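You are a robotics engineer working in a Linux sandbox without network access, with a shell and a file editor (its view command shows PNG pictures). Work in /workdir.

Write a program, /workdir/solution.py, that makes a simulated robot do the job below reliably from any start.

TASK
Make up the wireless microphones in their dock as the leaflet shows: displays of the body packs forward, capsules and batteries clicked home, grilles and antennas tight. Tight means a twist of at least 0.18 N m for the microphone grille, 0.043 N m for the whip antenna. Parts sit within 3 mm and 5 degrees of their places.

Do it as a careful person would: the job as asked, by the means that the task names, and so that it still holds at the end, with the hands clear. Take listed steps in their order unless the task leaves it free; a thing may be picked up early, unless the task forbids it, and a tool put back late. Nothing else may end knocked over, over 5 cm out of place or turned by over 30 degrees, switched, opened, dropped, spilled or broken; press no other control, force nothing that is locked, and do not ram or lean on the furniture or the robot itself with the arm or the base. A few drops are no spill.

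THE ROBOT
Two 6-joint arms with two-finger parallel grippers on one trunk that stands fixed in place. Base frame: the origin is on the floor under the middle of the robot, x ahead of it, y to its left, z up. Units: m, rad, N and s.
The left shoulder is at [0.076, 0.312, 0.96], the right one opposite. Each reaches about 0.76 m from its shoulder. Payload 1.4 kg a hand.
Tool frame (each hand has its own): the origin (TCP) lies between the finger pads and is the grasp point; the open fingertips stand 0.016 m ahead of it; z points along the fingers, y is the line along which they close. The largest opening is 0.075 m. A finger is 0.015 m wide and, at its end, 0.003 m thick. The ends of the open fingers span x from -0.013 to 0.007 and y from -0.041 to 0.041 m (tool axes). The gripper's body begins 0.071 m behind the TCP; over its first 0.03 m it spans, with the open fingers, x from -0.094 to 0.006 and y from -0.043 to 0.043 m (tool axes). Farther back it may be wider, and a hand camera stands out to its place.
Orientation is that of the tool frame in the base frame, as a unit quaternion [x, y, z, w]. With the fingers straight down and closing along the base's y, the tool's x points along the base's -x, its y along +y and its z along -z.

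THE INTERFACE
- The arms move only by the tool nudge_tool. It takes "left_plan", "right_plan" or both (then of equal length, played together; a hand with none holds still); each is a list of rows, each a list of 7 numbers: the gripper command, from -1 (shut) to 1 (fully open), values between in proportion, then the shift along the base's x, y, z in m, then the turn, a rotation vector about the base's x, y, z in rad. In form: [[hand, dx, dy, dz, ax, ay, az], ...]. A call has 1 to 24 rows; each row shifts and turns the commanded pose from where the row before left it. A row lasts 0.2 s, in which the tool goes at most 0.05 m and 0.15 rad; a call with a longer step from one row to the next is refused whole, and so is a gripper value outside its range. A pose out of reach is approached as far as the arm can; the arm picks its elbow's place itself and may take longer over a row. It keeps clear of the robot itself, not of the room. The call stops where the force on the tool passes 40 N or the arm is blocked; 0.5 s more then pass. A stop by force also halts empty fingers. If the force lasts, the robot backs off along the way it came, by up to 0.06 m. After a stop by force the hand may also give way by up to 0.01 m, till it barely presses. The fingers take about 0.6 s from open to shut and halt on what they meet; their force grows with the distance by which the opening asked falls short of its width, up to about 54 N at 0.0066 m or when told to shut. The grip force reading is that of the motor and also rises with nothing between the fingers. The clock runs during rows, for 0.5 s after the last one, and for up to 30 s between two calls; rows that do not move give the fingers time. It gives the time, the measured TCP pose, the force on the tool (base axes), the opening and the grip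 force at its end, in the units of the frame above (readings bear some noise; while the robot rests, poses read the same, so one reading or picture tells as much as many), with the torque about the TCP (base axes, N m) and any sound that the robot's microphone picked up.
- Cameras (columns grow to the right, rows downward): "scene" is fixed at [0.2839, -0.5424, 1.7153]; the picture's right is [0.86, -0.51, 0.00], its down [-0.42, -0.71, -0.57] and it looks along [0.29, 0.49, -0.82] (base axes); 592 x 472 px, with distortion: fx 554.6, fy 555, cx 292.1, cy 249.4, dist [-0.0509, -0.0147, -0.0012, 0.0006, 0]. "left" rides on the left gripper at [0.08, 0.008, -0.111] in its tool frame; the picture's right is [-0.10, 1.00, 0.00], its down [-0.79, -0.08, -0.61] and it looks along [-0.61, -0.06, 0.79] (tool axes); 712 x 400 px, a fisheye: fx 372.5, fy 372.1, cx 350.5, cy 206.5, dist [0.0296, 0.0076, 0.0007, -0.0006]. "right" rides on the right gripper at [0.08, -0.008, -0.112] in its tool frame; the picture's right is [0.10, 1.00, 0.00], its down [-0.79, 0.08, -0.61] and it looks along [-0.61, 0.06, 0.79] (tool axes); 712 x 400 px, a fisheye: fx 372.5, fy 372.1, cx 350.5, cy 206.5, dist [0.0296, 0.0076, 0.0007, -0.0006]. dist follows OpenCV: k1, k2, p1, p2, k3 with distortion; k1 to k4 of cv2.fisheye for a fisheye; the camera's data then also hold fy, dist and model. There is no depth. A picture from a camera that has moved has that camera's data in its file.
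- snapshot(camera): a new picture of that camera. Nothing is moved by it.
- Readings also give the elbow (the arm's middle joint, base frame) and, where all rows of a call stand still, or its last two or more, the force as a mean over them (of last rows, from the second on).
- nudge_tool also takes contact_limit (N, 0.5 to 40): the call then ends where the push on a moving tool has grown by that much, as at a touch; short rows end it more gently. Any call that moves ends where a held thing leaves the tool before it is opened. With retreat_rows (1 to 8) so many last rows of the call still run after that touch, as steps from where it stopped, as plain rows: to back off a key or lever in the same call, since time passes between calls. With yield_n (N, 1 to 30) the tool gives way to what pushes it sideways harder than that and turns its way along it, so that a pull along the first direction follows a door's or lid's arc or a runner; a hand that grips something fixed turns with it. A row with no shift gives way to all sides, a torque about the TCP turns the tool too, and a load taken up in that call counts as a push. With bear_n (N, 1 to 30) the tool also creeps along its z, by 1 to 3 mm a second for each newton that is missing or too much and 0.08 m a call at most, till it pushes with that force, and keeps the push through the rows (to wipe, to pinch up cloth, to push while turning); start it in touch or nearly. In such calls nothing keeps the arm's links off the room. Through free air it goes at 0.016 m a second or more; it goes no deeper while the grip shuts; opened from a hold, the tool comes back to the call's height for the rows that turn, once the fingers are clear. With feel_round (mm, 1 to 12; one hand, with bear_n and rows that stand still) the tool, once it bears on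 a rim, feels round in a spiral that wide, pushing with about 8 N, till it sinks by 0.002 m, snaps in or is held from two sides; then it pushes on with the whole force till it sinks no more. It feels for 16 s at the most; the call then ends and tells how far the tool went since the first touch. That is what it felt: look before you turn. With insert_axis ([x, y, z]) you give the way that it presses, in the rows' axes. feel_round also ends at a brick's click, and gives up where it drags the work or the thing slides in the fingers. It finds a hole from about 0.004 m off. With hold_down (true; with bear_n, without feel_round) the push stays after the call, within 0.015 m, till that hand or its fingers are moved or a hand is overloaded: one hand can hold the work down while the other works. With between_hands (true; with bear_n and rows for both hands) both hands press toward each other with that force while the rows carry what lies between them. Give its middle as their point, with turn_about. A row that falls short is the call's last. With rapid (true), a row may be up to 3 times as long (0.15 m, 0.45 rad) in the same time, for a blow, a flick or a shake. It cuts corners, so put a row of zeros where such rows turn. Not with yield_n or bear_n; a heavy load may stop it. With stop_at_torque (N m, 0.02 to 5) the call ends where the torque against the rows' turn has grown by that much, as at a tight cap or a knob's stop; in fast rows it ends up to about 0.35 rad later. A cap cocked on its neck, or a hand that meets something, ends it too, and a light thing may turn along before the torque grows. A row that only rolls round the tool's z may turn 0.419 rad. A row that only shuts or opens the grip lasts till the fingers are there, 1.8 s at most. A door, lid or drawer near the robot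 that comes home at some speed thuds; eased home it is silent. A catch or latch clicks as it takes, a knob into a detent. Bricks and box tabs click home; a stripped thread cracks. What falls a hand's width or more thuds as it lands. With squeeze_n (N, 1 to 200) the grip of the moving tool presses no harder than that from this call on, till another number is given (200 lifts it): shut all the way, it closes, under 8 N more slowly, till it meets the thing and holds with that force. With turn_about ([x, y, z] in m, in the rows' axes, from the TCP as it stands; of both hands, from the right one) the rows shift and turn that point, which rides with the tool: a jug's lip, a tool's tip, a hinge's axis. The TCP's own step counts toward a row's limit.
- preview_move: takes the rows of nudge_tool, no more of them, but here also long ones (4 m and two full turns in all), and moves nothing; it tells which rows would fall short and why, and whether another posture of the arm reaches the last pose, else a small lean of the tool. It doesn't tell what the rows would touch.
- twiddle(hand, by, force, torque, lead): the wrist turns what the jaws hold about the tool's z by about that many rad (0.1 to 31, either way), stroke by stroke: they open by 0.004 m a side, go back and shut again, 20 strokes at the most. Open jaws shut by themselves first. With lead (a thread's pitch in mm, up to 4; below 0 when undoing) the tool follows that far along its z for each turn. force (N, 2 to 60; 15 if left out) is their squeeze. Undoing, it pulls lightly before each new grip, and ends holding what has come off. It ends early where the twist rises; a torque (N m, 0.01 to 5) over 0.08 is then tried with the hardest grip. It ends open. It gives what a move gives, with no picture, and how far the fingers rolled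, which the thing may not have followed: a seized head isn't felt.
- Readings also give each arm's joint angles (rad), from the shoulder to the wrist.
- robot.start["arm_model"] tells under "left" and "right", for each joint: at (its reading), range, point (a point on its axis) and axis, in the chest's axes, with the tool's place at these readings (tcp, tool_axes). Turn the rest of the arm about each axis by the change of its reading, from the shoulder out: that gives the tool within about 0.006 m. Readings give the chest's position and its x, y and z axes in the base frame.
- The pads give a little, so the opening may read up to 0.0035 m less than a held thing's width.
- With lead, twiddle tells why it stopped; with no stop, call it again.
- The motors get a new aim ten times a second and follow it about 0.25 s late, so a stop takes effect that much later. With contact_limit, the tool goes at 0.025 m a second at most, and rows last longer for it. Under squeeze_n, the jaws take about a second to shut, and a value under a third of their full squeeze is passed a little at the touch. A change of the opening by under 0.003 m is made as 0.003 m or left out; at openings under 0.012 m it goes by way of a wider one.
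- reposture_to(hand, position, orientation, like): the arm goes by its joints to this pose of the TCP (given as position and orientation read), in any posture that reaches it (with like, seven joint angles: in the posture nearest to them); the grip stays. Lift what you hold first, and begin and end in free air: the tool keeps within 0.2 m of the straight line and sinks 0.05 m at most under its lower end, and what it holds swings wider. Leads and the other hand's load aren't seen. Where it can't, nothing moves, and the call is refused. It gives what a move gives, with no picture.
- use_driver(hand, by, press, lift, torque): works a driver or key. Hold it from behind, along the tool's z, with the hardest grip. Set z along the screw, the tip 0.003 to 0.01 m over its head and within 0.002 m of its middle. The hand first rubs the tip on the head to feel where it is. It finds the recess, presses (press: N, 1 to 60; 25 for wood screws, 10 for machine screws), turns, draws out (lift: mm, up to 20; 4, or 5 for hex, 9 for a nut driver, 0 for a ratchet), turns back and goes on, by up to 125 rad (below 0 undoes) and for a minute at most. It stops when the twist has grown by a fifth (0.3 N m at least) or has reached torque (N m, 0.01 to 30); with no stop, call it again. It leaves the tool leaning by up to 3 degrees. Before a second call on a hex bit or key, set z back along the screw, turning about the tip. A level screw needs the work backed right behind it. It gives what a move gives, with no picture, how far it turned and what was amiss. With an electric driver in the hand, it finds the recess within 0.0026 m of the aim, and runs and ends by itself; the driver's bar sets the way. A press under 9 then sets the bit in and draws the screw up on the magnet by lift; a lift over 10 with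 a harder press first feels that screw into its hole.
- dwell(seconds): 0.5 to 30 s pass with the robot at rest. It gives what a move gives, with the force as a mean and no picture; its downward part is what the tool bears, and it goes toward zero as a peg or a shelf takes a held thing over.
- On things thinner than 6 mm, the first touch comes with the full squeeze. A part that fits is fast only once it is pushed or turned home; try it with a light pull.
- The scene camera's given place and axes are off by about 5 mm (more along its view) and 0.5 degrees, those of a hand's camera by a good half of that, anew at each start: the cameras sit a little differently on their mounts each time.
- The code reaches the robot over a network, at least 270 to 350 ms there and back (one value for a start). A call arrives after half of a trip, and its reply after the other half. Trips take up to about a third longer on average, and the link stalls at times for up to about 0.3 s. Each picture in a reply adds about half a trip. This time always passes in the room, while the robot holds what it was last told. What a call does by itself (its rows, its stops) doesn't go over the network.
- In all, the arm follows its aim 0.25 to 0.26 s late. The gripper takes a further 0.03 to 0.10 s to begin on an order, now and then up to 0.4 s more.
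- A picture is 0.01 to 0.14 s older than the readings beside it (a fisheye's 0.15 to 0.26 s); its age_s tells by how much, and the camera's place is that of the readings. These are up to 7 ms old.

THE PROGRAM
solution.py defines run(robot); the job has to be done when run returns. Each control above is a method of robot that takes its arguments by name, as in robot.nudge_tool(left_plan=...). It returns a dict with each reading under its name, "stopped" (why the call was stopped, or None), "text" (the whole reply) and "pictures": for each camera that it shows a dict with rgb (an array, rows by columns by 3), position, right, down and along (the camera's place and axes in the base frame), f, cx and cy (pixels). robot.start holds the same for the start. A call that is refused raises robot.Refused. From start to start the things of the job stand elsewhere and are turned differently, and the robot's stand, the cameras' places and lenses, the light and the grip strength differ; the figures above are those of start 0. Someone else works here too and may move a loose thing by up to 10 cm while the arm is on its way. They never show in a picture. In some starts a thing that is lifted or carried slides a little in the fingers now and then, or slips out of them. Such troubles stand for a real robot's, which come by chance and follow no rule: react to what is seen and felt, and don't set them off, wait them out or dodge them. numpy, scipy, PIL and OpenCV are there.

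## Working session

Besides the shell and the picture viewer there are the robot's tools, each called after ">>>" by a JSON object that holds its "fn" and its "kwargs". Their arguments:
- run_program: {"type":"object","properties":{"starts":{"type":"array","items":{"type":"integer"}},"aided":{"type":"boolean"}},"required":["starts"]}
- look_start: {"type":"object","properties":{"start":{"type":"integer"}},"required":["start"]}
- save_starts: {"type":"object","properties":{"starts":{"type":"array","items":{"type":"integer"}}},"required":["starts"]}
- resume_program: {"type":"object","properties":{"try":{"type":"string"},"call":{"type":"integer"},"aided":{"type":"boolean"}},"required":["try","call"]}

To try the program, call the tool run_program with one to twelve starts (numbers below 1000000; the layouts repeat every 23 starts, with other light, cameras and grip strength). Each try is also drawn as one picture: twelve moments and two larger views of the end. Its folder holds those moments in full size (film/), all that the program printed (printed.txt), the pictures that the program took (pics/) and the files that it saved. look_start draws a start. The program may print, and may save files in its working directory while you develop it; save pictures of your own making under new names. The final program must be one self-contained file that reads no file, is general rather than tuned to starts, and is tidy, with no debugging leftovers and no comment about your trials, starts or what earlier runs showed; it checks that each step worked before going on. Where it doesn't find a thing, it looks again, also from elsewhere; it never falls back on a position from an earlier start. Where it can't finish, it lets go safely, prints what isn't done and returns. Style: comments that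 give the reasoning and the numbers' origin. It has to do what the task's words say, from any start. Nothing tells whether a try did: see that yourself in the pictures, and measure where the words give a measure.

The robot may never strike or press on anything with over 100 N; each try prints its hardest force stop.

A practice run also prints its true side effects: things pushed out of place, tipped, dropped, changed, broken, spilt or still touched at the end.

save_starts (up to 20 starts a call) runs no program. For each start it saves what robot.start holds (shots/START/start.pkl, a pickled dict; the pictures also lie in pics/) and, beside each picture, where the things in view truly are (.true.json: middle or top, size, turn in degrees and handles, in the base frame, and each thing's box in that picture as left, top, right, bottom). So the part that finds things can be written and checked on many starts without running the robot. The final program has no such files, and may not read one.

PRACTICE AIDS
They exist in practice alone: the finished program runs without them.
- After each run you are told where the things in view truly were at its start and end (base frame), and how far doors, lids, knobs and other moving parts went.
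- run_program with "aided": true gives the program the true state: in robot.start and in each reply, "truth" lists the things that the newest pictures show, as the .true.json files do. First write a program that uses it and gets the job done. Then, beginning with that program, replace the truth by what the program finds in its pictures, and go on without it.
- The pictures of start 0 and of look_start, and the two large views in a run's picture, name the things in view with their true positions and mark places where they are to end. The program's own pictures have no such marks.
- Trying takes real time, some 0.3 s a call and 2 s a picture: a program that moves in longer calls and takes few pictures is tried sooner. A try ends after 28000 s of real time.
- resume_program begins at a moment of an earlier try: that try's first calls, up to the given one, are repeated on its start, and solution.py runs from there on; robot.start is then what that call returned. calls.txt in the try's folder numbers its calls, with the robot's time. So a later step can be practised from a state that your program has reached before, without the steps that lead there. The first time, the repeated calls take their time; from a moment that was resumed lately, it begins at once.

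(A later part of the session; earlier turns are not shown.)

View /workdir/view/a.png

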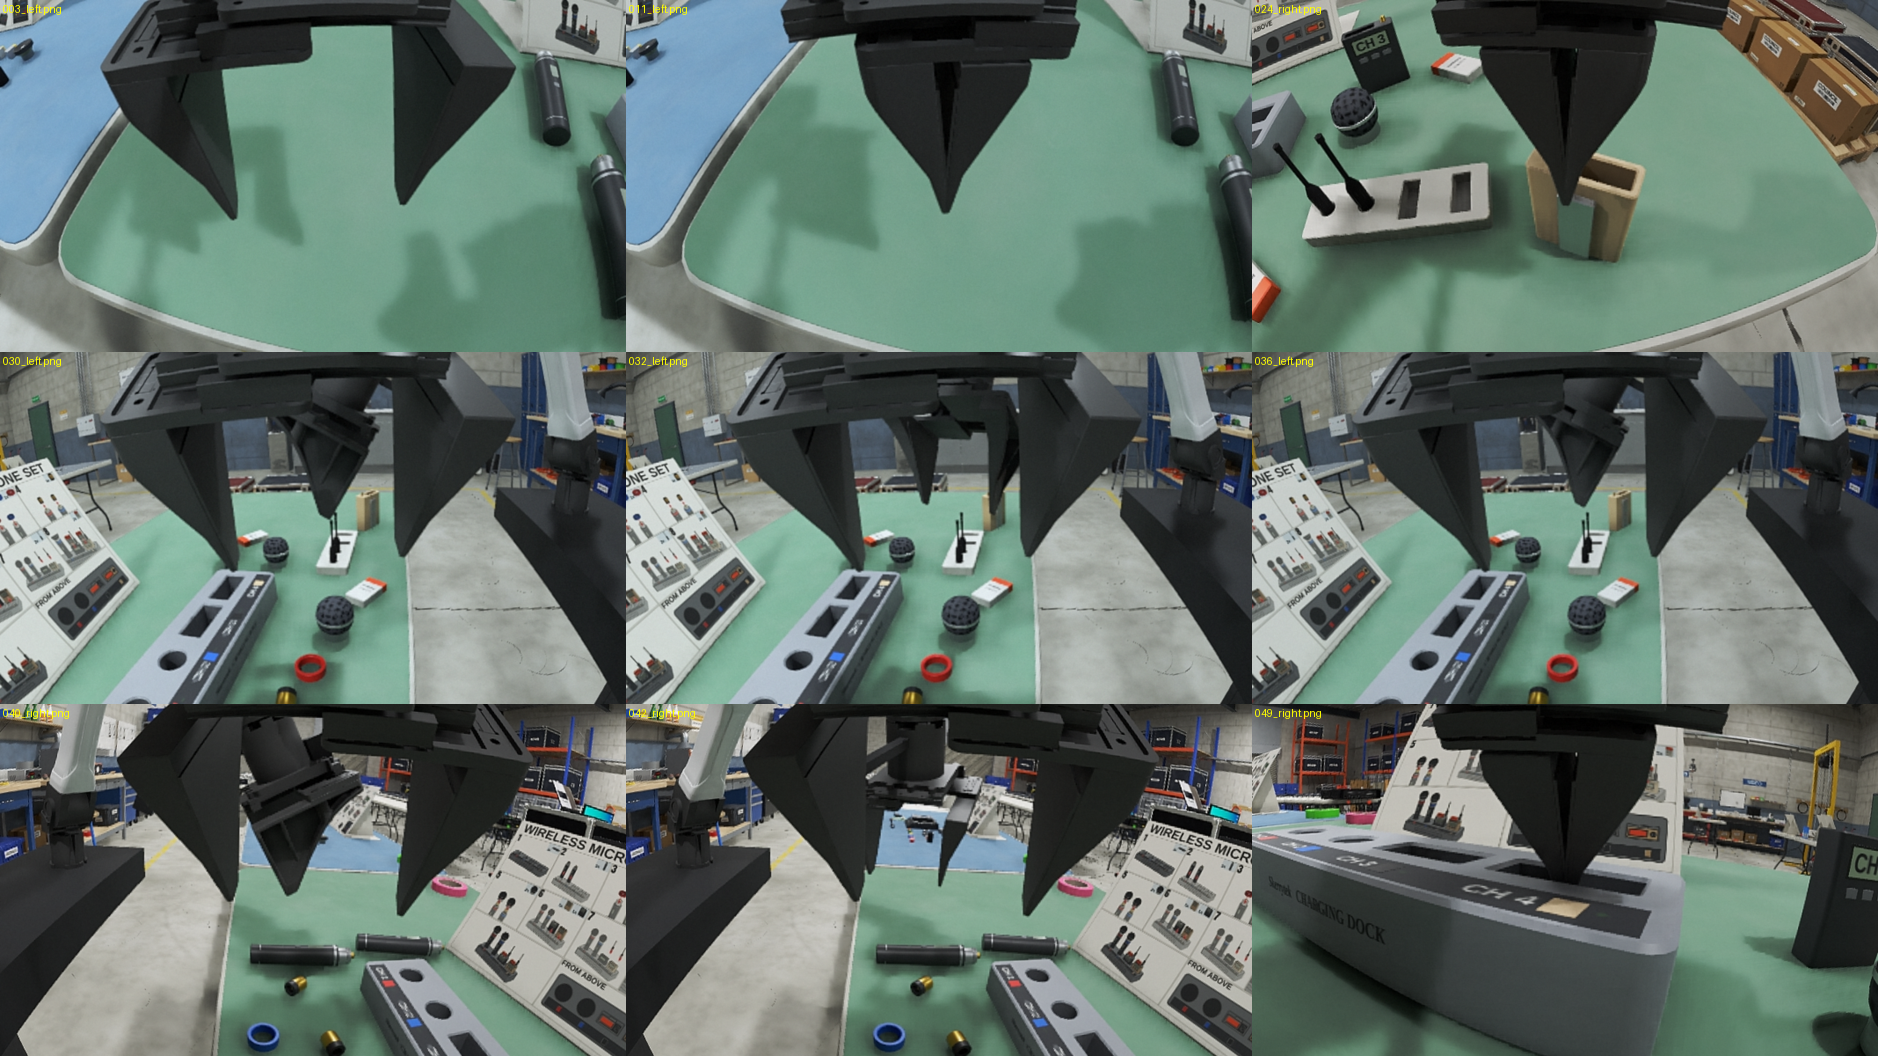

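```bash
cd /workdir && cat > dev/track0.py <<'E'
import numpy as np, cv2
from scipy.spatial import ConvexHull
from scipy.spatial.transform import Rotation as Rot
from scipy.ndimage import map_coordinates

def pose4(R,p):
    T=np.eye(4); T[:3,:3]=R; T[:3,3]=p; return T
def inv(T): return pose4(T[:3,:3].T,-T[:3,:3].T@T[:3,3])
def apply(T,P): return np.asarray(P)@T[:3,:3].T+T[:3,3]
def unit(v): v=np.asarray(v,float); return v/(np.linalg.norm(v,axis=-1,keepdims=True)+1e-12)
def nudged(T,d): return pose4(Rot.from_rotvec(d[3:]).as_matrix()@T[:3,:3],T[:3,3]+d[:3])
def gap(A,B): return np.r_[A[:3,3]-B[:3,3],Rot.from_matrix(A[:3,:3]@B[:3,:3].T).as_rotvec()]

class Solid:
    def __init__(s,pts,colour,weight=1.0,flat=False):
        V=np.asarray(pts,float)/1000; h=ConvexHull(V)
        key=np.round(np.c_[h.equations[:,:3]*2000,h.equations[:,3]*2e5]); face=-np.ones(len(key),int); eq=[]
        for i,e in enumerate(h.equations):
            if face[i]<0:
                face[(h.equations[:,:3]@e[:3]>1-1e-7)&(face<0)]=len(eq); eq.append(e)
        eq=np.array(eq); s.N,s.D=eq[:,:3],-eq[:,3]
        E=[(*np.delete(h.simplices[i],k),face[i],face[j]) for i in range(len(face)) for k,j in enumerate(h.neighbors[i]) if face[i]<face[j]]
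        E=np.array(E); s.A,s.B,s.FA,s.FB=V[E[:,0]],V[E[:,1]],E[:,2],E[:,3]
        s.sharp=np.sum(s.N[s.FA]*s.N[s.FB],1)<0.5
        s.V=V[h.vertices]; s.centre=(V.max(0)+V.min(0))/2; s.radius=np.linalg.norm(V-s.centre,axis=1).max()
        s.colour=np.array(colour,float); s.weight=weight; s.flat=flat
    def cast(s,o,d):
        t=np.full(len(d),np.inf); f=np.zeros(len(d),int); c=s.centre-o; b=d@c
        near=np.nonzero((c@c-b*b<s.radius**2)&(b>-s.radius))[0]
        if len(near):
            den=d[near]@s.N.T; den[np.abs(den)<1e-12]=1e-12; u=(s.D-s.N@o)/den
            ent=np.where(den<0,u,-np.inf); k=ent.argmax(1); t0=ent.max(1); t1=np.where(den>0,u,np.inf).min(1)
            hit=(t0<t1)&(t0>0); t[near[hit]]=t0[hit]; f[near[hit]]=k[hit]
        return t,f
    def outline(s,o):
        front=s.N@o>s.D; a,b=front[s.FA],front[s.FB]
        if s.flat: keep=a!=b
        else: keep=(a!=b)|(a&b&s.sharp)
        return s.A[keep],s.B[keep]

def ring(hx,hy,r,z,n=6,at=(0,0)):
    a=(np.arange(4*n)+0.5)*np.pi/(2*n); k=1/np.sqrt(np.cos(np.pi/(4*n)))
    return np.c_[at[0]+np.sign(np.cos(a))*(hx-r)+k*r*np.cos(a),at[1]+np.sign(np.sin(a))*(hy-r)+k*r*np.sin(a),np.full(4*n,z)]
def lathe(profile,colour,at=(0,0),**kw): return Solid(np.vstack([ring(r,r,r,z,6,at) for r,z in profile]),colour,**kw)
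def block(hx,hy,r,z0,z1,colour,at=(0,0),bevel=0,**kw):
    lv=[(0,z0),(0,z1)] if not bevel else [(bevel,z0),(0,z0+bevel),(0,z1-bevel),(bevel,z1)]
    return Solid(np.vstack([ring(hx-b,hy-b,max(r-b,0.01),z,3 if r>1 else 1,at) for b,z in lv]),colour,**kw)
def brick(x,y,z,colour,**kw): return Solid([(a,b,c) for a in x for b in y for c in z],colour,**kw)

class View:
    def __init__(s,p):
        s.rgb=p['rgb']; R=np.column_stack([p['right'],p['down'],p['along']]).astype(float); u,_,vt=np.linalg.svd(R)
        s.T=pose4(u@vt,p['position']); s.read=s.T.copy()
        s.f=np.array([p['f'],p['fy']]); s.c=np.array([p['cx'],p['cy']]); s.dist=np.asarray(p['dist'],float); s.fish=p['model']=='fisheye'
        s.img=cv2.GaussianBlur(s.rgb.astype(np.float32),(0,0),0.7); s.h,s.w=s.rgb.shape[:2]
    def project(s,P):
        c=(np.asarray(P,float).reshape(-1,3)-s.T[:3,3])@s.T[:3,:3]; d=s.dist
        if s.fish:
            r=np.hypot(c[:,0],c[:,1])+1e-12; th=np.arctan2(r,c[:,2]); t2=np.minimum(th*th,2.5)
            xy=c[:,:2]*(th*(1+t2*(d[0]+t2*(d[1]+t2*(d[2]+t2*d[3]))))/r)[:,None]
        else:
            z=np.maximum(c[:,2],1e-3); a=c[:,0]/z; b=c[:,1]/z; r2=np.minimum(a*a+b*b,1.0); k=1+r2*(d[0]+r2*(d[1]+r2*d[4]))
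            xy=np.c_[a*k+2*d[2]*a*b+d[3]*(r2+2*a*a),b*k+d[2]*(r2+2*b*b)+2*d[3]*a*b]
        return xy*s.f+s.c
    def rays(s,uv):
        xy=(np.asarray(uv,float).reshape(-1,2)-s.c)/s.f; d=s.dist
        if s.fish:
            td=np.linalg.norm(xy,axis=1)+1e-12; th=td.copy()
            for _ in range(6): t2=th*th; th=td/(1+t2*(d[0]+t2*(d[1]+t2*(d[2]+t2*d[3]))))
            c=np.c_[xy*(np.sin(th)/td)[:,None],np.cos(th)]
        else:
            n=cv2.undistortPoints(xy.reshape(-1,1,2),np.eye(3),d).reshape(-1,2); c=unit(np.c_[n,np.ones(len(n))])
        return c@s.T[:3,:3].T
    def on_plane(s,uv,z):
        r=s.rays(uv); o=s.T[:3,3]; return o+r*((z-o[2])/r[:,2])[:,None]
    def sample(s,uv):
        m=np.asarray(uv,np.float32); sh=m.shape[:-1]; m=m.reshape(-1,2)
        return np.stack([map_coordinates(s.img[...,k],[m[:,1],m[:,0]],order=1,mode='nearest') for k in range(3)],-1).reshape(*sh,3)

class Body:
    def __init__(s,name,solids,T): s.name,s.solids,s.T=name,solids,T

GREEN=np.array([105,155,120.]); TABLE=0.742
def trace(view,bodies,uv):
    d=view.rays(uv); o=view.T[:3,3]
    depth=np.where(d[:,2]<-0.02,(TABLE-0.004-o[2])/np.minimum(d[:,2],-0.02),np.inf); depth[depth>1.2]=np.inf
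    col=np.where(np.isfinite(depth)[:,None],GREEN,np.nan); who=np.full(len(d),-1); depth[:]=np.inf
    for i,b in enumerate(bodies):
        R=b.T[:3,:3]; ob=(o-b.T[:3,3])@R; db=d@R
        for s in b.solids:
            t,f=s.cast(ob,db); m=t<depth
            if m.any():
                depth[m]=t[m]; who[m]=i; col[m]=s.colour*(0.72+0.28*(s.N[f[m]]@R[2]))[:,None]
    return depth,col,who

def edge_points(view,body,bodies,step=3.0):
    o=view.T[:3,3]; ob=apply(inv(body.T),o); P=[];Tn=[];W=[]
    for s in body.solids:
        if not s.weight: continue
        A,B=s.outline(ob)
        if not len(A): continue
        L=np.linalg.norm(view.project(apply(body.T,A))-view.project(apply(body.T,B)),axis=1)
        n=np.clip(np.ceil(L/step),1,60).astype(int); i=np.repeat(np.arange(len(A)),n); u=(np.arange(len(i))-np.repeat(np.cumsum(n)-n,n)+0.5)/n[i]
        P.append(A[i]+(B-A)[i]*u[:,None]); Tn.append(unit(B-A)[i]); W.append(s.weight*np.minimum(L/n/step,1.5)[i])
    P,Tn,W=np.vstack(P),np.vstack(Tn),np.concatenate(W)
    X=apply(body.T,P); uv=view.project(X); t=unit(view.project(apply(body.T,P+1e-4*Tn))-uv); nrm=np.c_[-t[:,1],t[:,0]]
    keep=(W>0.08)&(uv>4).all(1)&(uv<[view.w-5,view.h-5]).all(1)
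    P,X,uv,nrm,W=P[keep],X[keep],uv[keep],nrm[keep],W[keep]; n=len(P)
    if not n: return P,nrm,np.zeros((0,3)),W
    depth,col,who=trace(view,bodies,np.vstack([uv+1.2*nrm,uv-1.2*nrm,uv+3*nrm,uv-3*nrm]))
    me=bodies.index(body); dist=np.linalg.norm(X-o,axis=1); depth=depth.reshape(4,n); who=who.reshape(4,n); col=col.reshape(4,n,3)
    hidden=((depth<dist-0.002)&(who!=me)).any(0)|(depth[:2].max(0)<dist-0.003)
    con=col[0]-col[1]; unknown=np.isnan(con[:,0]); con=np.nan_to_num(con); size=np.linalg.norm(con,axis=1)
    keep=~hidden&((size>22)|unknown)&((who[0]==me)|(who[1]==me))
    W=W*np.where(unknown,0.4,np.minimum(size/70,1))
    return P[keep],nrm[keep],unit(con)[keep],W[keep]

def candidates(view,uv,nrm,con,reach):
    s=np.arange(-reach-1.5,reach+1.6,0.5); prof=view.sample(uv[:,None]+s[None,:,None]*nrm[:,None])
    g=prof[:,2:]-prof[:,:-2]; s=s[1:-1]; mag=np.linalg.norm(g,axis=2)
    along=np.einsum('nsk,nk->ns',g,con); known=np.linalg.norm(con,axis=1)>0.5
    r=np.where(known[:,None],np.maximum(along,0)**2/(mag+1e-6),mag)
    a,b,c=r[:,:-2],r[:,1:-1],r[:,2:]; peak=(b>a)&(b>=c)&(b>4)
    off=s[1:-1]+0.25*(a-c)/np.minimum(a-2*b+c,-1e-6)*peak
    k=np.argsort(-(b*peak),axis=1)[:,:3]
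    return np.take_along_axis(off,k,1),np.take_along_axis(b*peak,k,1)

def fit(views,bodies,targets,get,x0,sigma,reaches=(16,8,4,2.5),occl=None):
    """get(x) sets poses."""
    x=np.array(x0,float); sigma=np.asarray(sigma,float)
    for reach in reaches:
        get(x); obs=[]
        for v in views:
            bs=bodies+(occl(v) if occl else [])
            for b in targets:
                P,nrm,con,W=edge_points(v,b,bs,3.0 if reach<5 else 5.0)
                if len(P)<3: continue
                uv=v.project(apply(b.T,P)); off,st=candidates(v,uv,nrm,con,reach)
                obs.append((v,b,P,nrm,np.sum(uv*nrm,1)[:,None]+off,np.minimum(st,25)/25,W))
        if not obs: return x,0,None,[]
        def pred(x):
            get(x); return np.concatenate([np.sum(v.project(apply(b.T,P))*nrm,1) for v,b,P,nrm,*_ in obs])
        C,S,W=(np.concatenate([o[k] for o in obs]) for k in (4,5,6))
        y=pred(x); J=np.column_stack([(pred(x+1e-5*e)-y)/1e-5 for e in np.eye(len(x))]); dx=np.zeros(len(x))
        for sc in np.geomspace(reach*0.6,max(reach*0.15,0.6),8):
            r=C-(y+J@dx)[:,None]; l=S*np.exp(-0.5*(r/sc)**2); w=l/(l.sum(1,keepdims=True)+0.1)
            ws=w.sum(1); tgt=(w*C).sum(1)/(ws+1e-9)-y; ww=W*ws/(2*sc)**2
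            H=J.T@(J*ww[:,None])+np.diag(sigma**-2.0); dx=np.linalg.solve(H,J.T@(ww*tgt)-(x-x0)/sigma**2)
        x=x+dx
    get(x); good=((np.abs(r)<1.2)&(S>0.2)).any(1)
    return x,(W*good).sum()/W.sum(),np.linalg.inv(H),(obs,good,(w*r).sum(1)/(ws+1e-9))
def draw(view,bodies,scale=1,extra=[]):
    im=cv2.resize(view.rgb,None,fx=scale,fy=scale,interpolation=cv2.INTER_CUBIC)
    for b in bodies:
        P,nrm,con,W=edge_points(view,b,bodies+extra,3.0)
        if len(P):
            for u in (view.project(apply(b.T,P))+0.5)*scale-0.5: cv2.circle(im,(int(round(u[0]*8)),int(round(u[1]*8))),4 if scale<3 else 7,(255,255,0),-1,cv2.LINE_8,3)
    return im
E
cat > dev/parts0.py <<'E'
GREY,DARK,BLACK=(150,153,165),(55,55,60),(25,25,25)
def ball(r,zc,z0): return [(max(np.sqrt(max(r*r-(z-zc)**2,0)),0.5),z) for z in zc+r*np.sin(np.linspace(np.arcsin((z0-zc)/r),np.pi/2-0.1,10))]
SH={
'charging dock':[block(162,50,12,0,46,GREY,bevel=2)],
'red channel ring':[lathe([(17.5,0),(17.5,12)],(200,45,35))],
'blue channel ring':[lathe([(17.5,0),(17.5,12)],(35,85,190))],
'microphone grille':[lathe(ball(23.5,32.5,15),(55,55,62))],
'parts holder':[block(84,28,4,0,16,(215,212,208),bevel=1)],
'black body pack':[block(32,12,4,0,82,(40,40,40),bevel=1)],
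'beige body pack':[block(32,12,4,0,82,(200,165,115),bevel=1)],
}
def truth_bodies(tr):
    out=[]
    for t in tr:
        if t['name'] in SH and t['tilt']==0:
            out.append(Body(t['name'],SH[t['name']],pose4(Rz(np.radians(t['yaw'])),[*t['centre'][:2],t['foot_top_z'][0]])))
    return out
def fingers(view,h,w=0.075):
    sg=1 if h=='left' else -1
    return []
E
cat > dev/an3.py <<'E'
import sys; sys.path.insert(0,'dev')
from kin import *; from track0 import *
exec(open('dev/parts0.py').read())
import pickle,time
from PIL import Image
np.set_printoptions(precision=1,suppress=True,linewidth=200)
log=[e for e in pickle.load(open('runs/007_start17/log.pkl','rb')) if 's' in e]
ims=[];rect=[]
for i in (1,8,30,33):
    e=log[i]; v=View(e['s']['pictures'][e['h']]); B=truth_bodies(e['s']['truth'])
    def get(x): v.T=nudged(v.read,x)
    t=time.time(); x,q,cov,_=fit([v],B,B,get,np.zeros(6),[.01]*3+[.06]*3,(30,20,12,6,3,2.5)); print(x*1000,q,np.sqrt(np.diag(cov))*1000,time.time()-t)
    ims.append(draw(v,B)[::-1,::-1])
    d=[b for b in B if 'dock' in b.name][0]
    gx,gy=np.meshgrid(np.arange(-175,175,0.25),np.arange(60,-60,-0.25))
    uv=v.project(apply(d.T,np.c_[gx.ravel(),gy.ravel(),np.full(gx.size,46)]/1000)).astype(np.float32).reshape(*gx.shape,2)
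    rect.append(cv2.remap(v.rgb,uv[...,0],uv[...,1],cv2.INTER_CUBIC))
Image.fromarray(np.vstack([np.hstack(ims[:2]),np.hstack(ims[2:])])).save('view/a.png')
E
python3 dev/an3.py
```

```text
[ -9.1   3.7  -5.9  -5.6 -46.9  15.4] 0.6600770890830289 [0.4 0.6 0.3 1.1 1.3 0.8] 0.06630945205688477
[ -0.5  -0.1   1.1   0.7 -25.8  20.5] 0.7771850746024817 [0.4 0.6 0.7 1.1 1.8 1. ] 0.05316519737243652
[ -4.7  -4.3  -3.1  35.9 -20.7  -0.6] 0.6292749902587021 [1.  0.5 1.1 1.4 3.5 1. ] 0.054627180099487305
[-1.8 -3.5 -2.7 36.7 -8.4  9.3] 0.7739998142802323 [0.6 0.6 1.1 1.4 2.4 1. ] 0.05078864097595215
```

View /workdir/view/a.png

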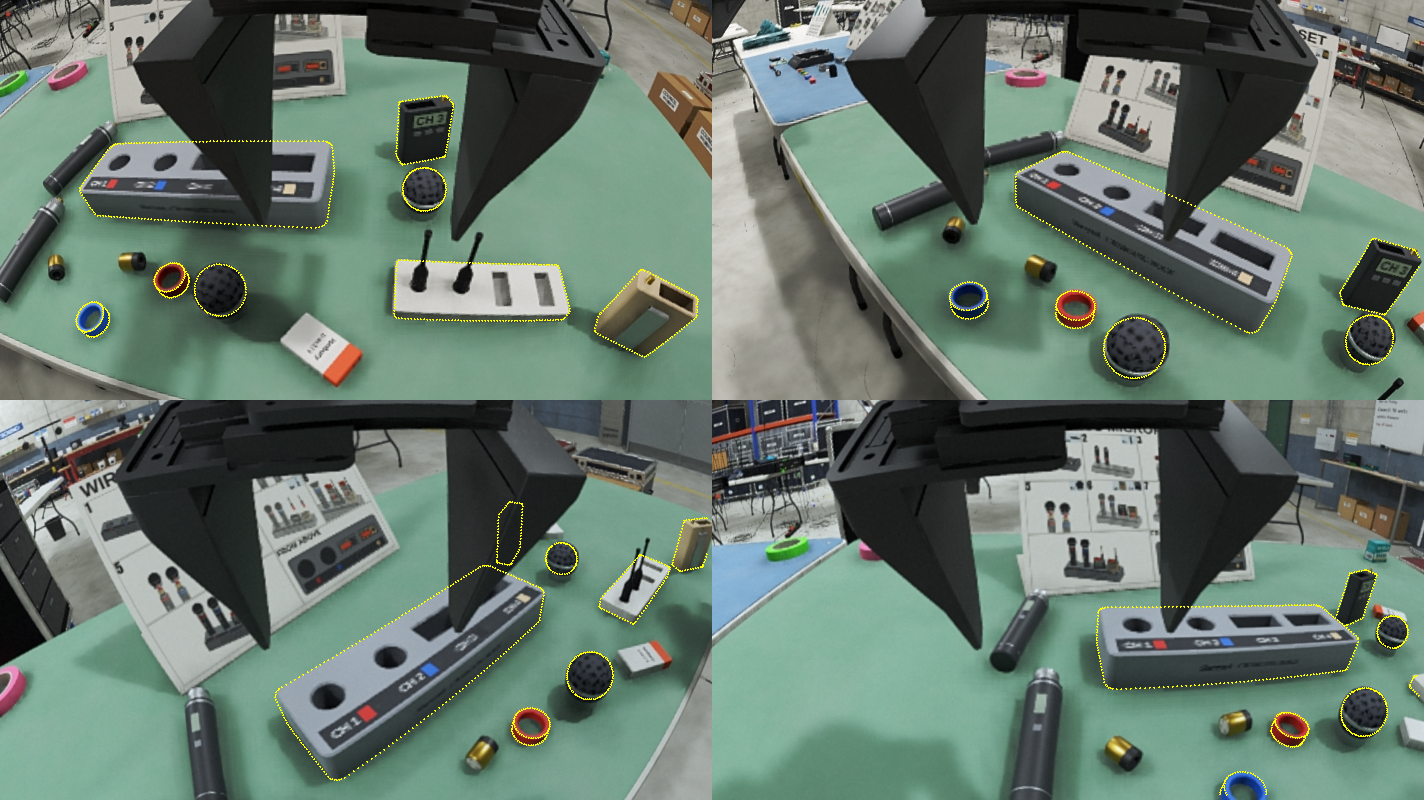

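```bash
cd /workdir
cat > dev/an4.py <<'E'
import sys; sys.path.insert(0,'dev')
from kin import *; from track0 import *
exec(open('dev/parts0.py').read())
import pickle,time
from PIL import Image, ImageDraw
np.set_printoptions(precision=1,suppress=True,linewidth=200)
def rectify(v,T,xs,ys,z,res):
    gx,gy=np.meshgrid(np.arange(xs[0],xs[1],res)+res/2,np.arange(ys[1],ys[0],-res)-res/2)
    uv=v.project(apply(T,np.c_[gx.ravel(),gy.ravel(),np.full(gx.size,z)]/1000)).astype(np.float32).reshape(*gx.shape,2)
    im=cv2.remap(v.rgb,uv[...,0],uv[...,1],cv2.INTER_CUBIC).astype(np.float32)
    im[(uv[...,0]<0)|(uv[...,0]>v.w-1)|(uv[...,1]<0)|(uv[...,1]>v.h-1)]=np.nan
    return im
def grid(im,xs,ys,res,step=10):
    im=Image.fromarray(np.nan_to_num(im).clip(0,255).astype(np.uint8)); d=ImageDraw.Draw(im)
    for x in range(int(np.ceil(xs[0]/step))*step,int(xs[1]),step):
        d.text(((x-xs[0])/res-6,0),str(x),fill=(255,255,0))
        for y in range(int(np.ceil(ys[0]/step))*step,int(ys[1]),step):
            u,w=(x-xs[0])/res,(ys[1]-y)/res; d.rectangle([u-1,w-1,u,w],fill=(255,0,255))
    for y in range(int(np.ceil(ys[0]/step))*step,int(ys[1]),step): d.text((0,(ys[1]-y)/res-5),str(y),fill=(255,255,0))
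    return np.array(im)
if __name__=='__main__':
  out=[];rd=[];rh=[]
  for run in ('007_start17','007_start0'):
    log=[e for e in pickle.load(open(f'runs/{run}/log.pkl','rb')) if 's' in e]
    for e in log:
        v=View(e['s']['pictures'][e['h']]); B=truth_bodies(e['s']['truth'])
        if len(B)<3: continue
        def get(x): v.T=nudged(v.read,x)
        x,q,cov,_=fit([v],B,B,get,np.zeros(6),[.01]*3+[.06]*3,(30,20,12,6,3,2.5))
        if q<0.55: continue
        out.append(dict(run=run,h=e['h'],q=e['r'][e['h']+'_joint angles'],cp=e['cp'],cR=e['cR'],r=e['r'],read=v.read,T=v.T,cov=cov,qual=q))
        for b in B:
            dd=v.T[:3,3]-b.T[:3,3]
            if dd[2]/np.linalg.norm(dd)>0.55 and run=='007_start17':
                if 'dock' in b.name: rd.append(rectify(v,b.T,(-175,175),(-60,60),46,0.2))
                if 'holder' in b.name: rh.append(rectify(v,b.T,(-175,175),(-35,35),16,0.2))
  pickle.dump(out,open('dev/poses.pkl','wb')); print(len(out),len(rd),len(rh))
  Image.fromarray(np.vstack([grid(np.nanpercentile(np.array(rd)[:,::1],65,axis=0,method='nearest') if 0 else np.nanmedian(rd,axis=0),(-175,175),(-60,60),0.2),grid(np.nanmedian(rh,axis=0),(-175,175),(-35,35),0.2)])).save('view/a.png')
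E
python3 dev/an4.py 2>&1 | grep -v Warn | tail -3
```

```text
85 43 26
```

View /workdir/view/a.png

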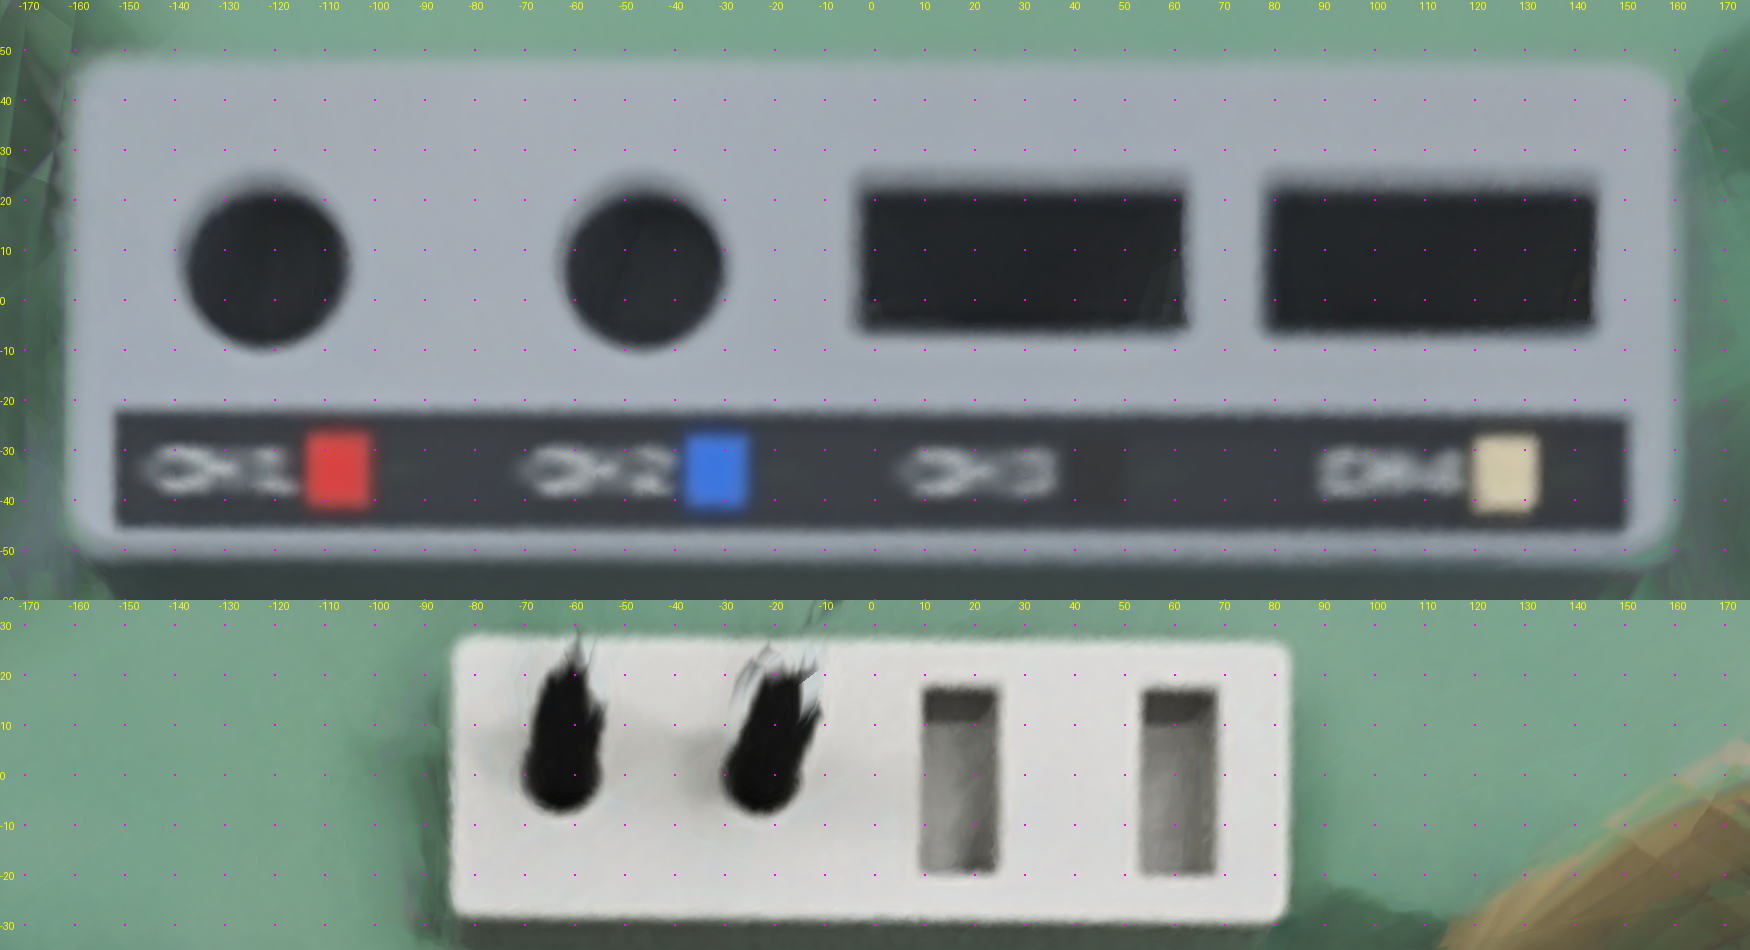

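```bash
cd /workdir
cat > dev/an5.py <<'E'
import sys; sys.path.insert(0,'dev')
from kin import *; from track0 import *
import pickle
from scipy.optimize import least_squares
np.set_printoptions(precision=1,suppress=True,linewidth=200)
P=pickle.load(open('dev/poses.pkl','rb')); I=[0,1,3,4,5,6]
for run in ('007_start17','007_start0'):
  for h in ('right','left'):
    E=[e for e in P if e['run']==run and e['h']==h]
    print(run,h,len(E))
    for e in E:
        r=e['r']; Tt=pose4(Rot.from_quat(r[h+'_orientation']).as_matrix(),r[h+'_position']); e['Tt']=Tt
        e['mount']=inv(Tt)@e['read']; e['qq']=ik(h,Tt[:3,3],Tt[:3,:3])[0]; e['lag']=ik(h,e['cp'],e['cR'])[0]-e['qq']
        true=e['T']@inv(e['mount']); e['tool']=true; g=gap(true,Tt); R=Tt[:3,:3]
        hd=-(1 if h=='left' else -1)*e['qq'][0]
        if run=='007_start17': print('  q',(e['qq'][I]).round(2).tolist(),'dp(plane)',Rz(-hd)@g[:3]*1000,'dr(plane)',Rz(-hd)@g[3:]*1000,'sd',np.sqrt(np.diag(e['cov']))[[0,4]]*1000,'%.2f'%e['qual'])
E
python3 dev/an5.py
```

```text
007_start17 right 25
  q [0.29, 0.25, 1.78, 0.62, 1.31, -0.41] dp(plane) [ 0.9 -0.1  3.1] dr(plane) [-18.1 -35.4  12.1] sd [0.6 1.8] 0.83
  q [0.14, 0.39, 1.44, 1.23, 1.55, 0.17] dp(plane) [-3.8  5.1 -1.7] dr(plane) [-12.  -45.7  15.4] sd [0.4 1.3] 0.66
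  q [0.29, 0.29, 1.81, 0.15, 1.67, 0.46] dp(plane) [-6.7  6.2  3.6] dr(plane) [-27.5 -41.9   5.2] sd [2.5 5.4] 0.99
  q [0.31, 0.19, 1.55, 1.21, 1.5, -0.0] dp(plane) [-3.1  2.2 -0.9] dr(plane) [-14.1 -44.1  13.3] sd [0.6 1.8] 0.68
  q [0.02, 0.17, 1.64, 1.03, 1.5, -0.03] dp(plane) [-3.8  1.  -0.1] dr(plane) [-10.6 -46.9  15.1] sd [0.5 1.3] 0.76
  q [0.2, 0.22, 1.83, 0.53, 1.3, -0.06] dp(plane) [ 3.  -1.4  4.8] dr(plane) [-17.2 -26.2  13.8] sd [0.7 2.8] 0.83
  q [0.1, 0.48, 1.51, 0.37, 1.17, -0.61] dp(plane) [-4.7  4.1  4.2] dr(plane) [-21.2 -53.3   7.4] sd [2.  6.1] 0.72
  q [0.11, -0.07, 2.03, 0.84, 1.55, -0.2] dp(plane) [-2.5  0.4  0.1] dr(plane) [ -7.1 -45.6  17.2] sd [0.5 1.6] 0.62
  q [0.58, 0.29, 1.68, 0.84, 1.58, -0.02] dp(plane) [1.  1.4 3.5] dr(plane) [-13.6 -22.   20.5] sd [0.4 1.8] 0.78
  q [0.05, 0.22, 1.79, 0.42, 1.4, -0.44] dp(plane) [-4.5  0.9  1.7] dr(plane) [-16.2 -55.3  11.6] sd [0.8 2.3] 0.80
  q [0.72, 0.87, 0.61, 1.15, 1.62, -0.19] dp(plane) [ 1.6  3.4 -1.3] dr(plane) [-17.4 -23.4  20.1] sd [ 5.5 16.9] 0.99
  q [0.59, 0.31, 1.46, 0.74, 1.67, 0.32] dp(plane) [-4.2  5.4 -0.9] dr(plane) [-24.8 -39.2  24.6] sd [1.6 5.7] 0.94
  q [0.27, 0.54, 1.27, 0.79, 1.5, 0.23] dp(plane) [-2.9  5.1 -0.4] dr(plane) [-24.5 -44.2  12. ] sd [1.2 4.5] 0.88
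  q [0.67, 0.63, 0.89, 1.12, 1.72, 0.13] dp(plane) [3.1 4.7 1.1] dr(plane) [-16.9 -16.2  15.2] sd [ 4.3 15.2] 0.98
  q [0.56, 0.6, 1.04, 0.93, 1.62, -0.26] dp(plane) [3.  3.1 0.5] dr(plane) [-13.9 -20.6  22.7] sd [ 6.1 16.8] 0.83
  q [0.08, 0.12, 1.86, 0.45, 1.34, -0.63] dp(plane) [2.  1.2 5.1] dr(plane) [-17.2 -32.8  14.4] sd [0.9 2.1] 0.80
  q [0.27, 0.14, 1.76, 1.02, 1.61, -0.17] dp(plane) [-2.8 -0.1 -0.5] dr(plane) [ -5.9 -43.7  16.3] sd [0.6 1.7] 0.61
  q [0.45, 0.46, 1.28, 1.35, 1.54, -0.27] dp(plane) [-1.8  4.6 -3.6] dr(plane) [-17.9 -46.2  12.5] sd [0.6 2.1] 0.74
  q [0.12, 0.33, 1.43, 0.74, 1.79, -0.03] dp(plane) [0.4 2.7 3. ] dr(plane) [-15.  -26.9  19.3] sd [ 5.  18.9] 0.91
  q [-0.02, 0.42, 1.38, 1.08, 1.64, 0.5] dp(plane) [-6.1  3.   0.3] dr(plane) [-12.2 -46.1  16.5] sd [0.7 2.2] 0.70
  q [-0.07, 0.3, 1.42, 1.44, 1.57, -0.29] dp(plane) [-4.9 -0.2 -3.1] dr(plane) [ -0.3 -49.9  17.5] sd [0.6 1.7] 0.66
  q [-0.03, 0.32, 1.46, 1.14, 1.6, 0.51] dp(plane) [-5.9 -0.6 -1. ] dr(plane) [ -6.1 -48.6  13.8] sd [0.7 2.3] 0.68
  q [0.82, 0.64, 0.99, 1.24, 1.62, 0.3] dp(plane) [ 2.3  6.8 -2.4] dr(plane) [-21.5 -23.   14.5] sd [0.6 2.7] 0.90
  q [0.12, 0.03, 1.69, 1.24, 1.45, -0.46] dp(plane) [-2.8  0.4 -0.6] dr(plane) [ -8.  -48.9  17.8] sd [0.8 2. ] 0.76
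  q [0.66, 0.17, 1.62, 1.04, 1.47, -0.48] dp(plane) [1.8 3.6 5. ] dr(plane) [-15.2 -25.4  13.4] sd [1.  3.2] 0.91
007_start17 left 25
  q [-0.18, 0.26, 1.71, 1.1, 1.56, 0.24] dp(plane) [-2.  -1.2 -0.7] dr(plane) [34.1  2.7  2.3] sd [3.3 6.6] 0.89
  q [0.89, 0.65, 1.1, 1.14, 1.57, -0.02] dp(plane) [-0.8  2.6 -2.9] dr(plane) [50.9 10.4  3.1] sd [0.6 2.2] 0.60
  q [0.58, 0.46, 1.2, 1.1, 1.37, -0.16] dp(plane) [-1.9 -0.  -4.1] dr(plane) [49.4  6.3  9.3] sd [0.8 2.5] 0.74
  q [0.54, 0.75, 0.91, 0.68, 1.64, 0.28] dp(plane) [-11.2   2.4  -2.4] dr(plane) [28.4  6.3 16.1] sd [3.3 6.2] 0.99
  q [0.42, 0.61, 1.05, 1.14, 1.61, -0.11] dp(plane) [-2.2 -2.7 -3.1] dr(plane) [41.2 -4.2 -0.6] sd [1.  3.5] 0.63
  q [-0.07, 0.42, 1.17, 1.44, 1.54, -0.15] dp(plane) [-3.4 -1.5  0.5] dr(plane) [38.   3.7  3.6] sd [1.9 5. ] 0.79
  q [0.61, 0.37, 1.39, 1.03, 1.52, 0.01] dp(plane) [-2.   1.8 -2.5] dr(plane) [46.3  4.5  5.4] sd [0.7 2.3] 0.74
  q [0.34, 0.02, 2.03, 0.64, 1.66, 0.41] dp(plane) [-1.1 -0.5 -1.9] dr(plane) [37.4  4.5  9.3] sd [0.6 2.4] 0.77
  q [-0.1, 0.28, 1.92, 0.09, 1.19, -0.26] dp(plane) [-1.6 -3.2 -4.3] dr(plane) [17.2  9.5 21.7] sd [1.9 8.1] 0.81
  q [0.71, 0.47, 1.27, 1.16, 1.53, -0.38] dp(plane) [-0.9  1.3 -2. ] dr(plane) [48.2  5.4  2.3] sd [0.8 2.6] 0.70
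  q [0.29, 0.13, 1.62, 1.03, 1.32, -0.88] dp(plane) [-3.1 -1.8 -1.2] dr(plane) [41.1  5.9 10.4] sd [1.2 3.4] 0.75
  q [0.58, 0.21, 1.62, 1.0, 1.34, -0.54] dp(plane) [-1.  2. -4.] dr(plane) [48.6  2.6  4.8] sd [0.8 3.3] 0.71
  q [0.69, 0.51, 1.08, 1.47, 1.58, 0.49] dp(plane) [-1.7  4.8 -6.4] dr(plane) [51.2 -5.5 -9.7] sd [0.9 3.6] 0.60
  q [-0.08, 0.54, 1.44, 0.42, 1.16, -0.55] dp(plane) [-2.6 -3.  -1.6] dr(plane) [25.3 15.8 22.2] sd [2.1 8.3] 0.76
  q [0.01, 0.4, 1.5, 0.93, 1.53, -0.15] dp(plane) [-1.7  1.6  0.9] dr(plane) [31.2 14.7  9.4] sd [1.7 5.7] 0.81
  q [0.34, 0.72, 0.87, 1.24, 1.45, -0.24] dp(plane) [-2.8 -0.7 -1.4] dr(plane) [43.3 -3.3  3.6] sd [1.1 3.5] 0.66
  q [0.06, -0.11, 1.79, 1.14, 1.35, -0.76] dp(plane) [-1.8  0.  -0. ] dr(plane) [34.4 10.3  7.9] sd [2.1 6.8] 0.62
  q [0.22, 0.51, 1.15, 0.89, 1.43, 0.01] dp(plane) [-3.9  4.5  1.7] dr(plane) [32.1 16.9 19.8] sd [2.2 4.6] 0.85
  q [0.63, 0.58, 1.21, 0.97, 1.64, 0.53] dp(plane) [-1.6  1.9 -2.3] dr(plane) [45.2  8.1  8.1] sd [0.5 2.1] 0.68
  q [0.12, 0.45, 1.35, 0.49, 1.18, -0.58] dp(plane) [-2.2  1.3  1.4] dr(plane) [28.4 21.  21.5] sd [1.2 3.2] 0.74
  q [-0.18, 0.02, 1.9, 0.72, 1.44, 0.03] dp(plane) [-2.  -1.  -1.1] dr(plane) [26.2 11.8  9.6] sd [3.6 4.9] 0.83
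  q [0.21, 0.11, 1.85, 0.68, 1.54, 0.04] dp(plane) [-3.1 -1.1 -1.1] dr(plane) [35.6  3.5 16.8] sd [0.7 2.6] 0.82
  q [0.13, 0.15, 1.51, 1.41, 1.57, 0.29] dp(plane) [-0.4  1.2  0.7] dr(plane) [38.2  5.8 -4.1] sd [1.4 4.7] 0.75
  q [0.38, 0.17, 1.68, 1.17, 1.55, -0.52] dp(plane) [-0.  -1.4 -2.5] dr(plane) [46.7 -4.7  3.4] sd [1.3 4.5] 0.55
  q [0.35, 0.33, 1.48, 1.08, 1.61, 0.16] dp(plane) [-1.3 -0.9 -0.4] dr(plane) [42.6  3.5  4.3] sd [0.8 3. ] 0.72
007_start0 right 20
007_start0 left 15
```

```bash
cd /workdir && cat > dev/an6.py <<'E'
import sys; sys.path.insert(0,'dev')
from kin import *; from track0 import *
import pickle
from PIL import Image, ImageDraw
log=pickle.load(open('runs/008_start17/log.pkl','rb'))
def show(i,box,sc):
    e=log[i]; im=e['s']['pictures'][e['h']]['rgb']; im=(255*(im/255.)**0.55).astype(np.uint8)
    im=Image.fromarray(im).crop(box); im=im.resize((int(im.width*sc),int(im.height*sc)),Image.BICUBIC); d=ImageDraw.Draw(im)
    for x in range(-(-box[0]//50)*50,box[2],50):
        d.text(((x-box[0])*sc,0),str(x),fill=(255,255,0))
        for y in range(-(-box[1]//50)*50,box[3],50): u,w=(x+.5-box[0])*sc,(y+.5-box[1])*sc; d.rectangle([u-1,w-1,u+1,w+1],fill=(255,0,255))
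    for y in range(-(-box[1]//50)*50,box[3],50): d.text((0,(y-box[1])*sc),str(y),fill=(255,255,0))
    print(i,e['tag'],e['h'],e['L']['left_width'],e['R']['right_width'])
    return im
W=Image.new('RGB',(1900,1020))
W.paste(show(0,(100,130,620,400),1.85),(0,0)); W.paste(show(2,(100,130,600,400),1.85),(965,0))
W.paste(show(12,(290,170,460,385),2.4),(0,505)); W.paste(show(13,(400,170,570,385),2.4),(420,505)); W.paste(show(9,(250,170,440,385),2.4),(840,505)); W.paste(show(8,(250,170,440,385),2.4),(1320,505))
W.save('view/a.png')
E
python3 dev/an6.py
```

```text
0 fingers left 0.0749 0.0749
2 fingers left 0.0231 0.0749
12 side right 0.0745 0.0749
13 back right 0.0745 0.0749
9 front left 0.0745 0.0745
8 side left 0.0745 0.0745
```

View /workdir/view/a.png

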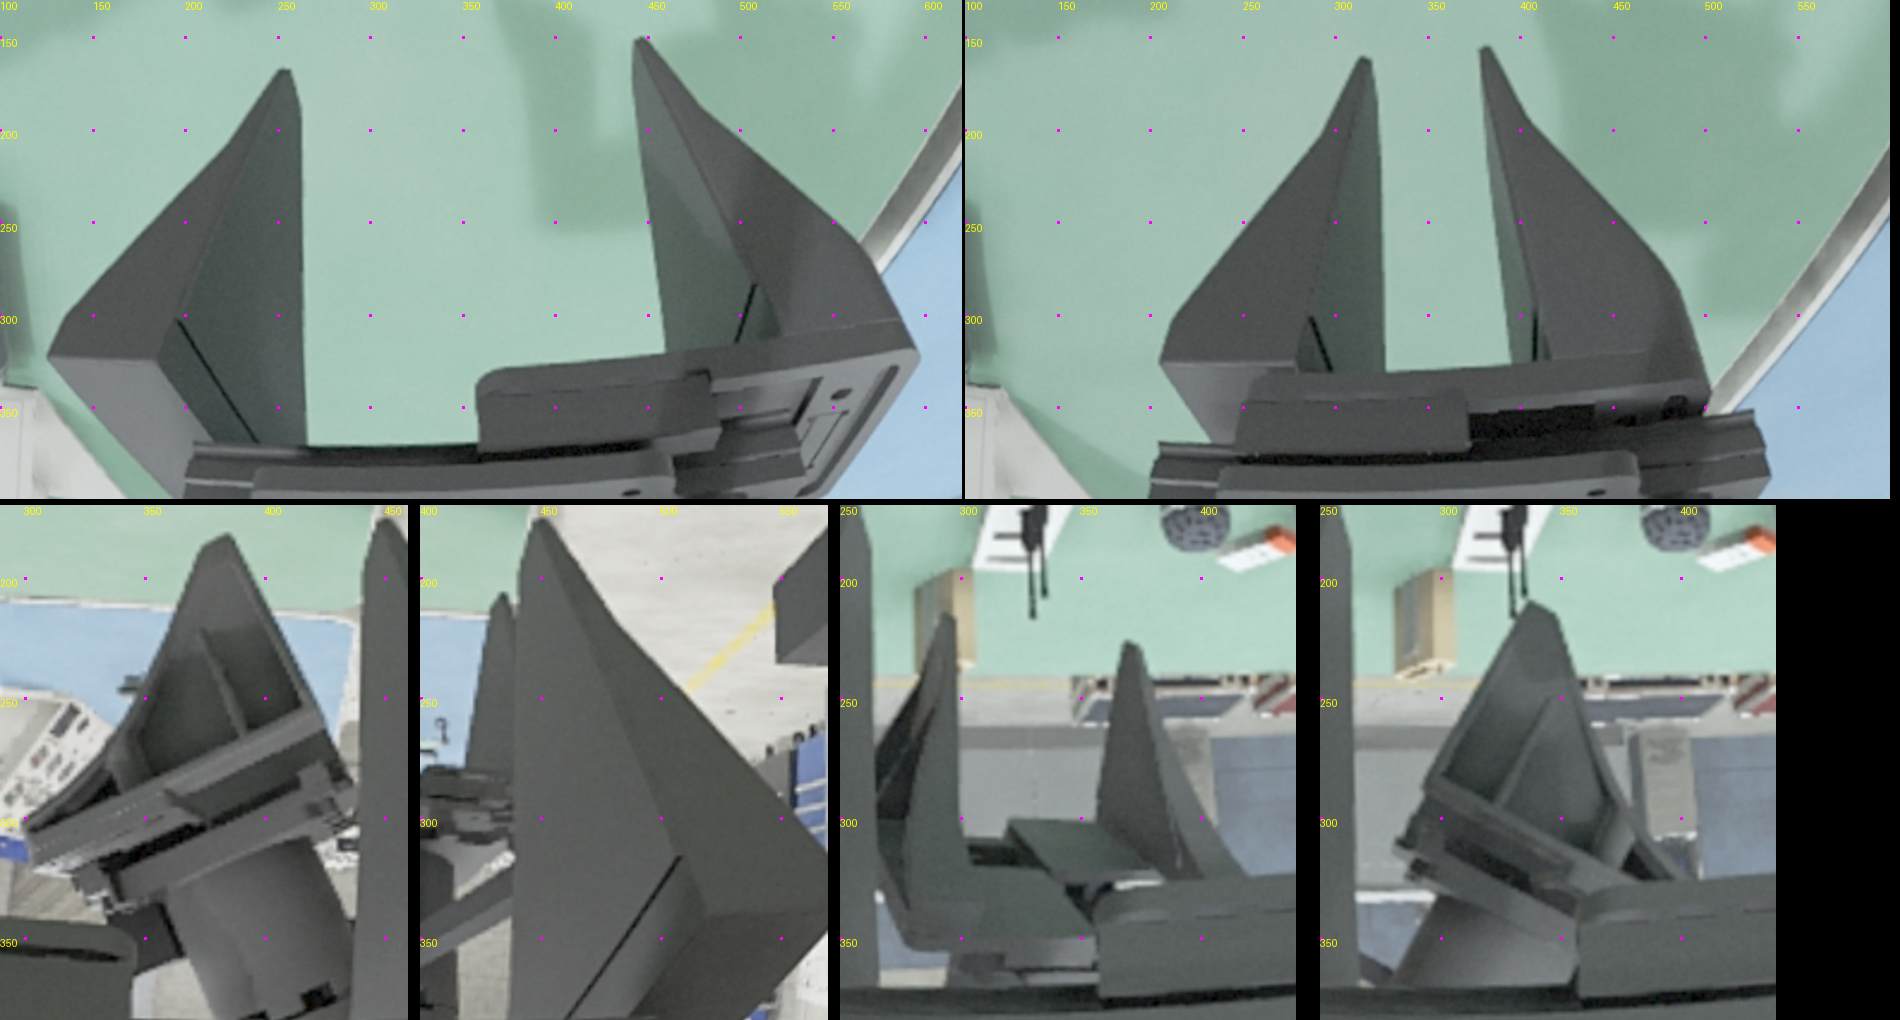

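```bash
cd /workdir && cat > dev/an7.py <<'E'
import sys; sys.path.insert(0,'dev')
from kin import *; from track0 import *
import pickle
np.set_printoptions(precision=1,suppress=True,linewidth=200)
log=pickle.load(open('runs/008_start17/log.pkl','rb'))
V=[]
for i in (0,2):
    e=log[i]; v=View(e['s']['pictures']['left']); r=e['L']; v.T=inv(pose4(Rot.from_quat(r['left_orientation']).as_matrix(),r['left_position']))@v.T; V.append(v); print(v.T[:3,3]*1000)
pts={'L tipo':((251.4,166.8),(313.0,160.9)),'L tipi':((256.8,167.3),(318.4,161.9)),'L far':((262.2,187.9),(322.7,183.6)),'L kink':((223.3,208.4),(291.4,201.9)),'L sh':((134.6,300.9),(211.4,302.5)),'L bo':((124.9,321.9),(204.9,324.6)),'L bi':((183.8,323.6),(279,325.2)),'L slot':((195.7,302.5),(286,300.9)),
'R tipi':((443.3,150.6),(378.4,155.4)),'R tipo':((448.7,150),(383.8,154.9)),'R kink':((479,187.9),(404.9,194.9)),'R sh':((567.6,267.3),(481.7,276.5)),'R bo':((596.3,320.3),(502.7,340.3)),'R rack':((356.8,335),(254.6,337.6))}
for n,(a,b) in pts.items():
    sg=-1 if n[0]=='L' else 1; A=np.zeros((3,3)); y=np.zeros(3)
    for v,uv,w in zip(V,(a,b),(0.0749,0.0231)):
        d=v.rays(uv)[0]; o=v.T[:3,3]-[0,sg*w/2,0]; M=np.eye(3)-np.outer(d,d); A+=M; y+=M@o
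    print(n,np.linalg.solve(A,y)*1000)
E
python3 dev/an7.py
```

```text
[  81.2    8.1 -110.1]
[  81.2    7.8 -110.1]
L tipo [ 6.6 -2.8 18.3]
L tipi [ 5.6 -0.8 18.9]
L far [-3.5 -0.2 16.7]
L kink [ 5.  -8.7 -6.5]
L sh [  6.8 -25.6 -51.3]
L bo [  7.6 -25.  -59.4]
L bi [  8.2  -4.9 -59.8]
L slot [  6.8  -4.4 -51.5]
R tipi [ 7.5  0.3 16.5]
R tipo [ 7.8  2.4 16.1]
R kink [ 6.9  7.5 -9.6]
R sh [  6.1  23.9 -47.8]
R bo [  5.7  24.4 -66.8]
R rack [  3.6 -35.5 -60.6]
```

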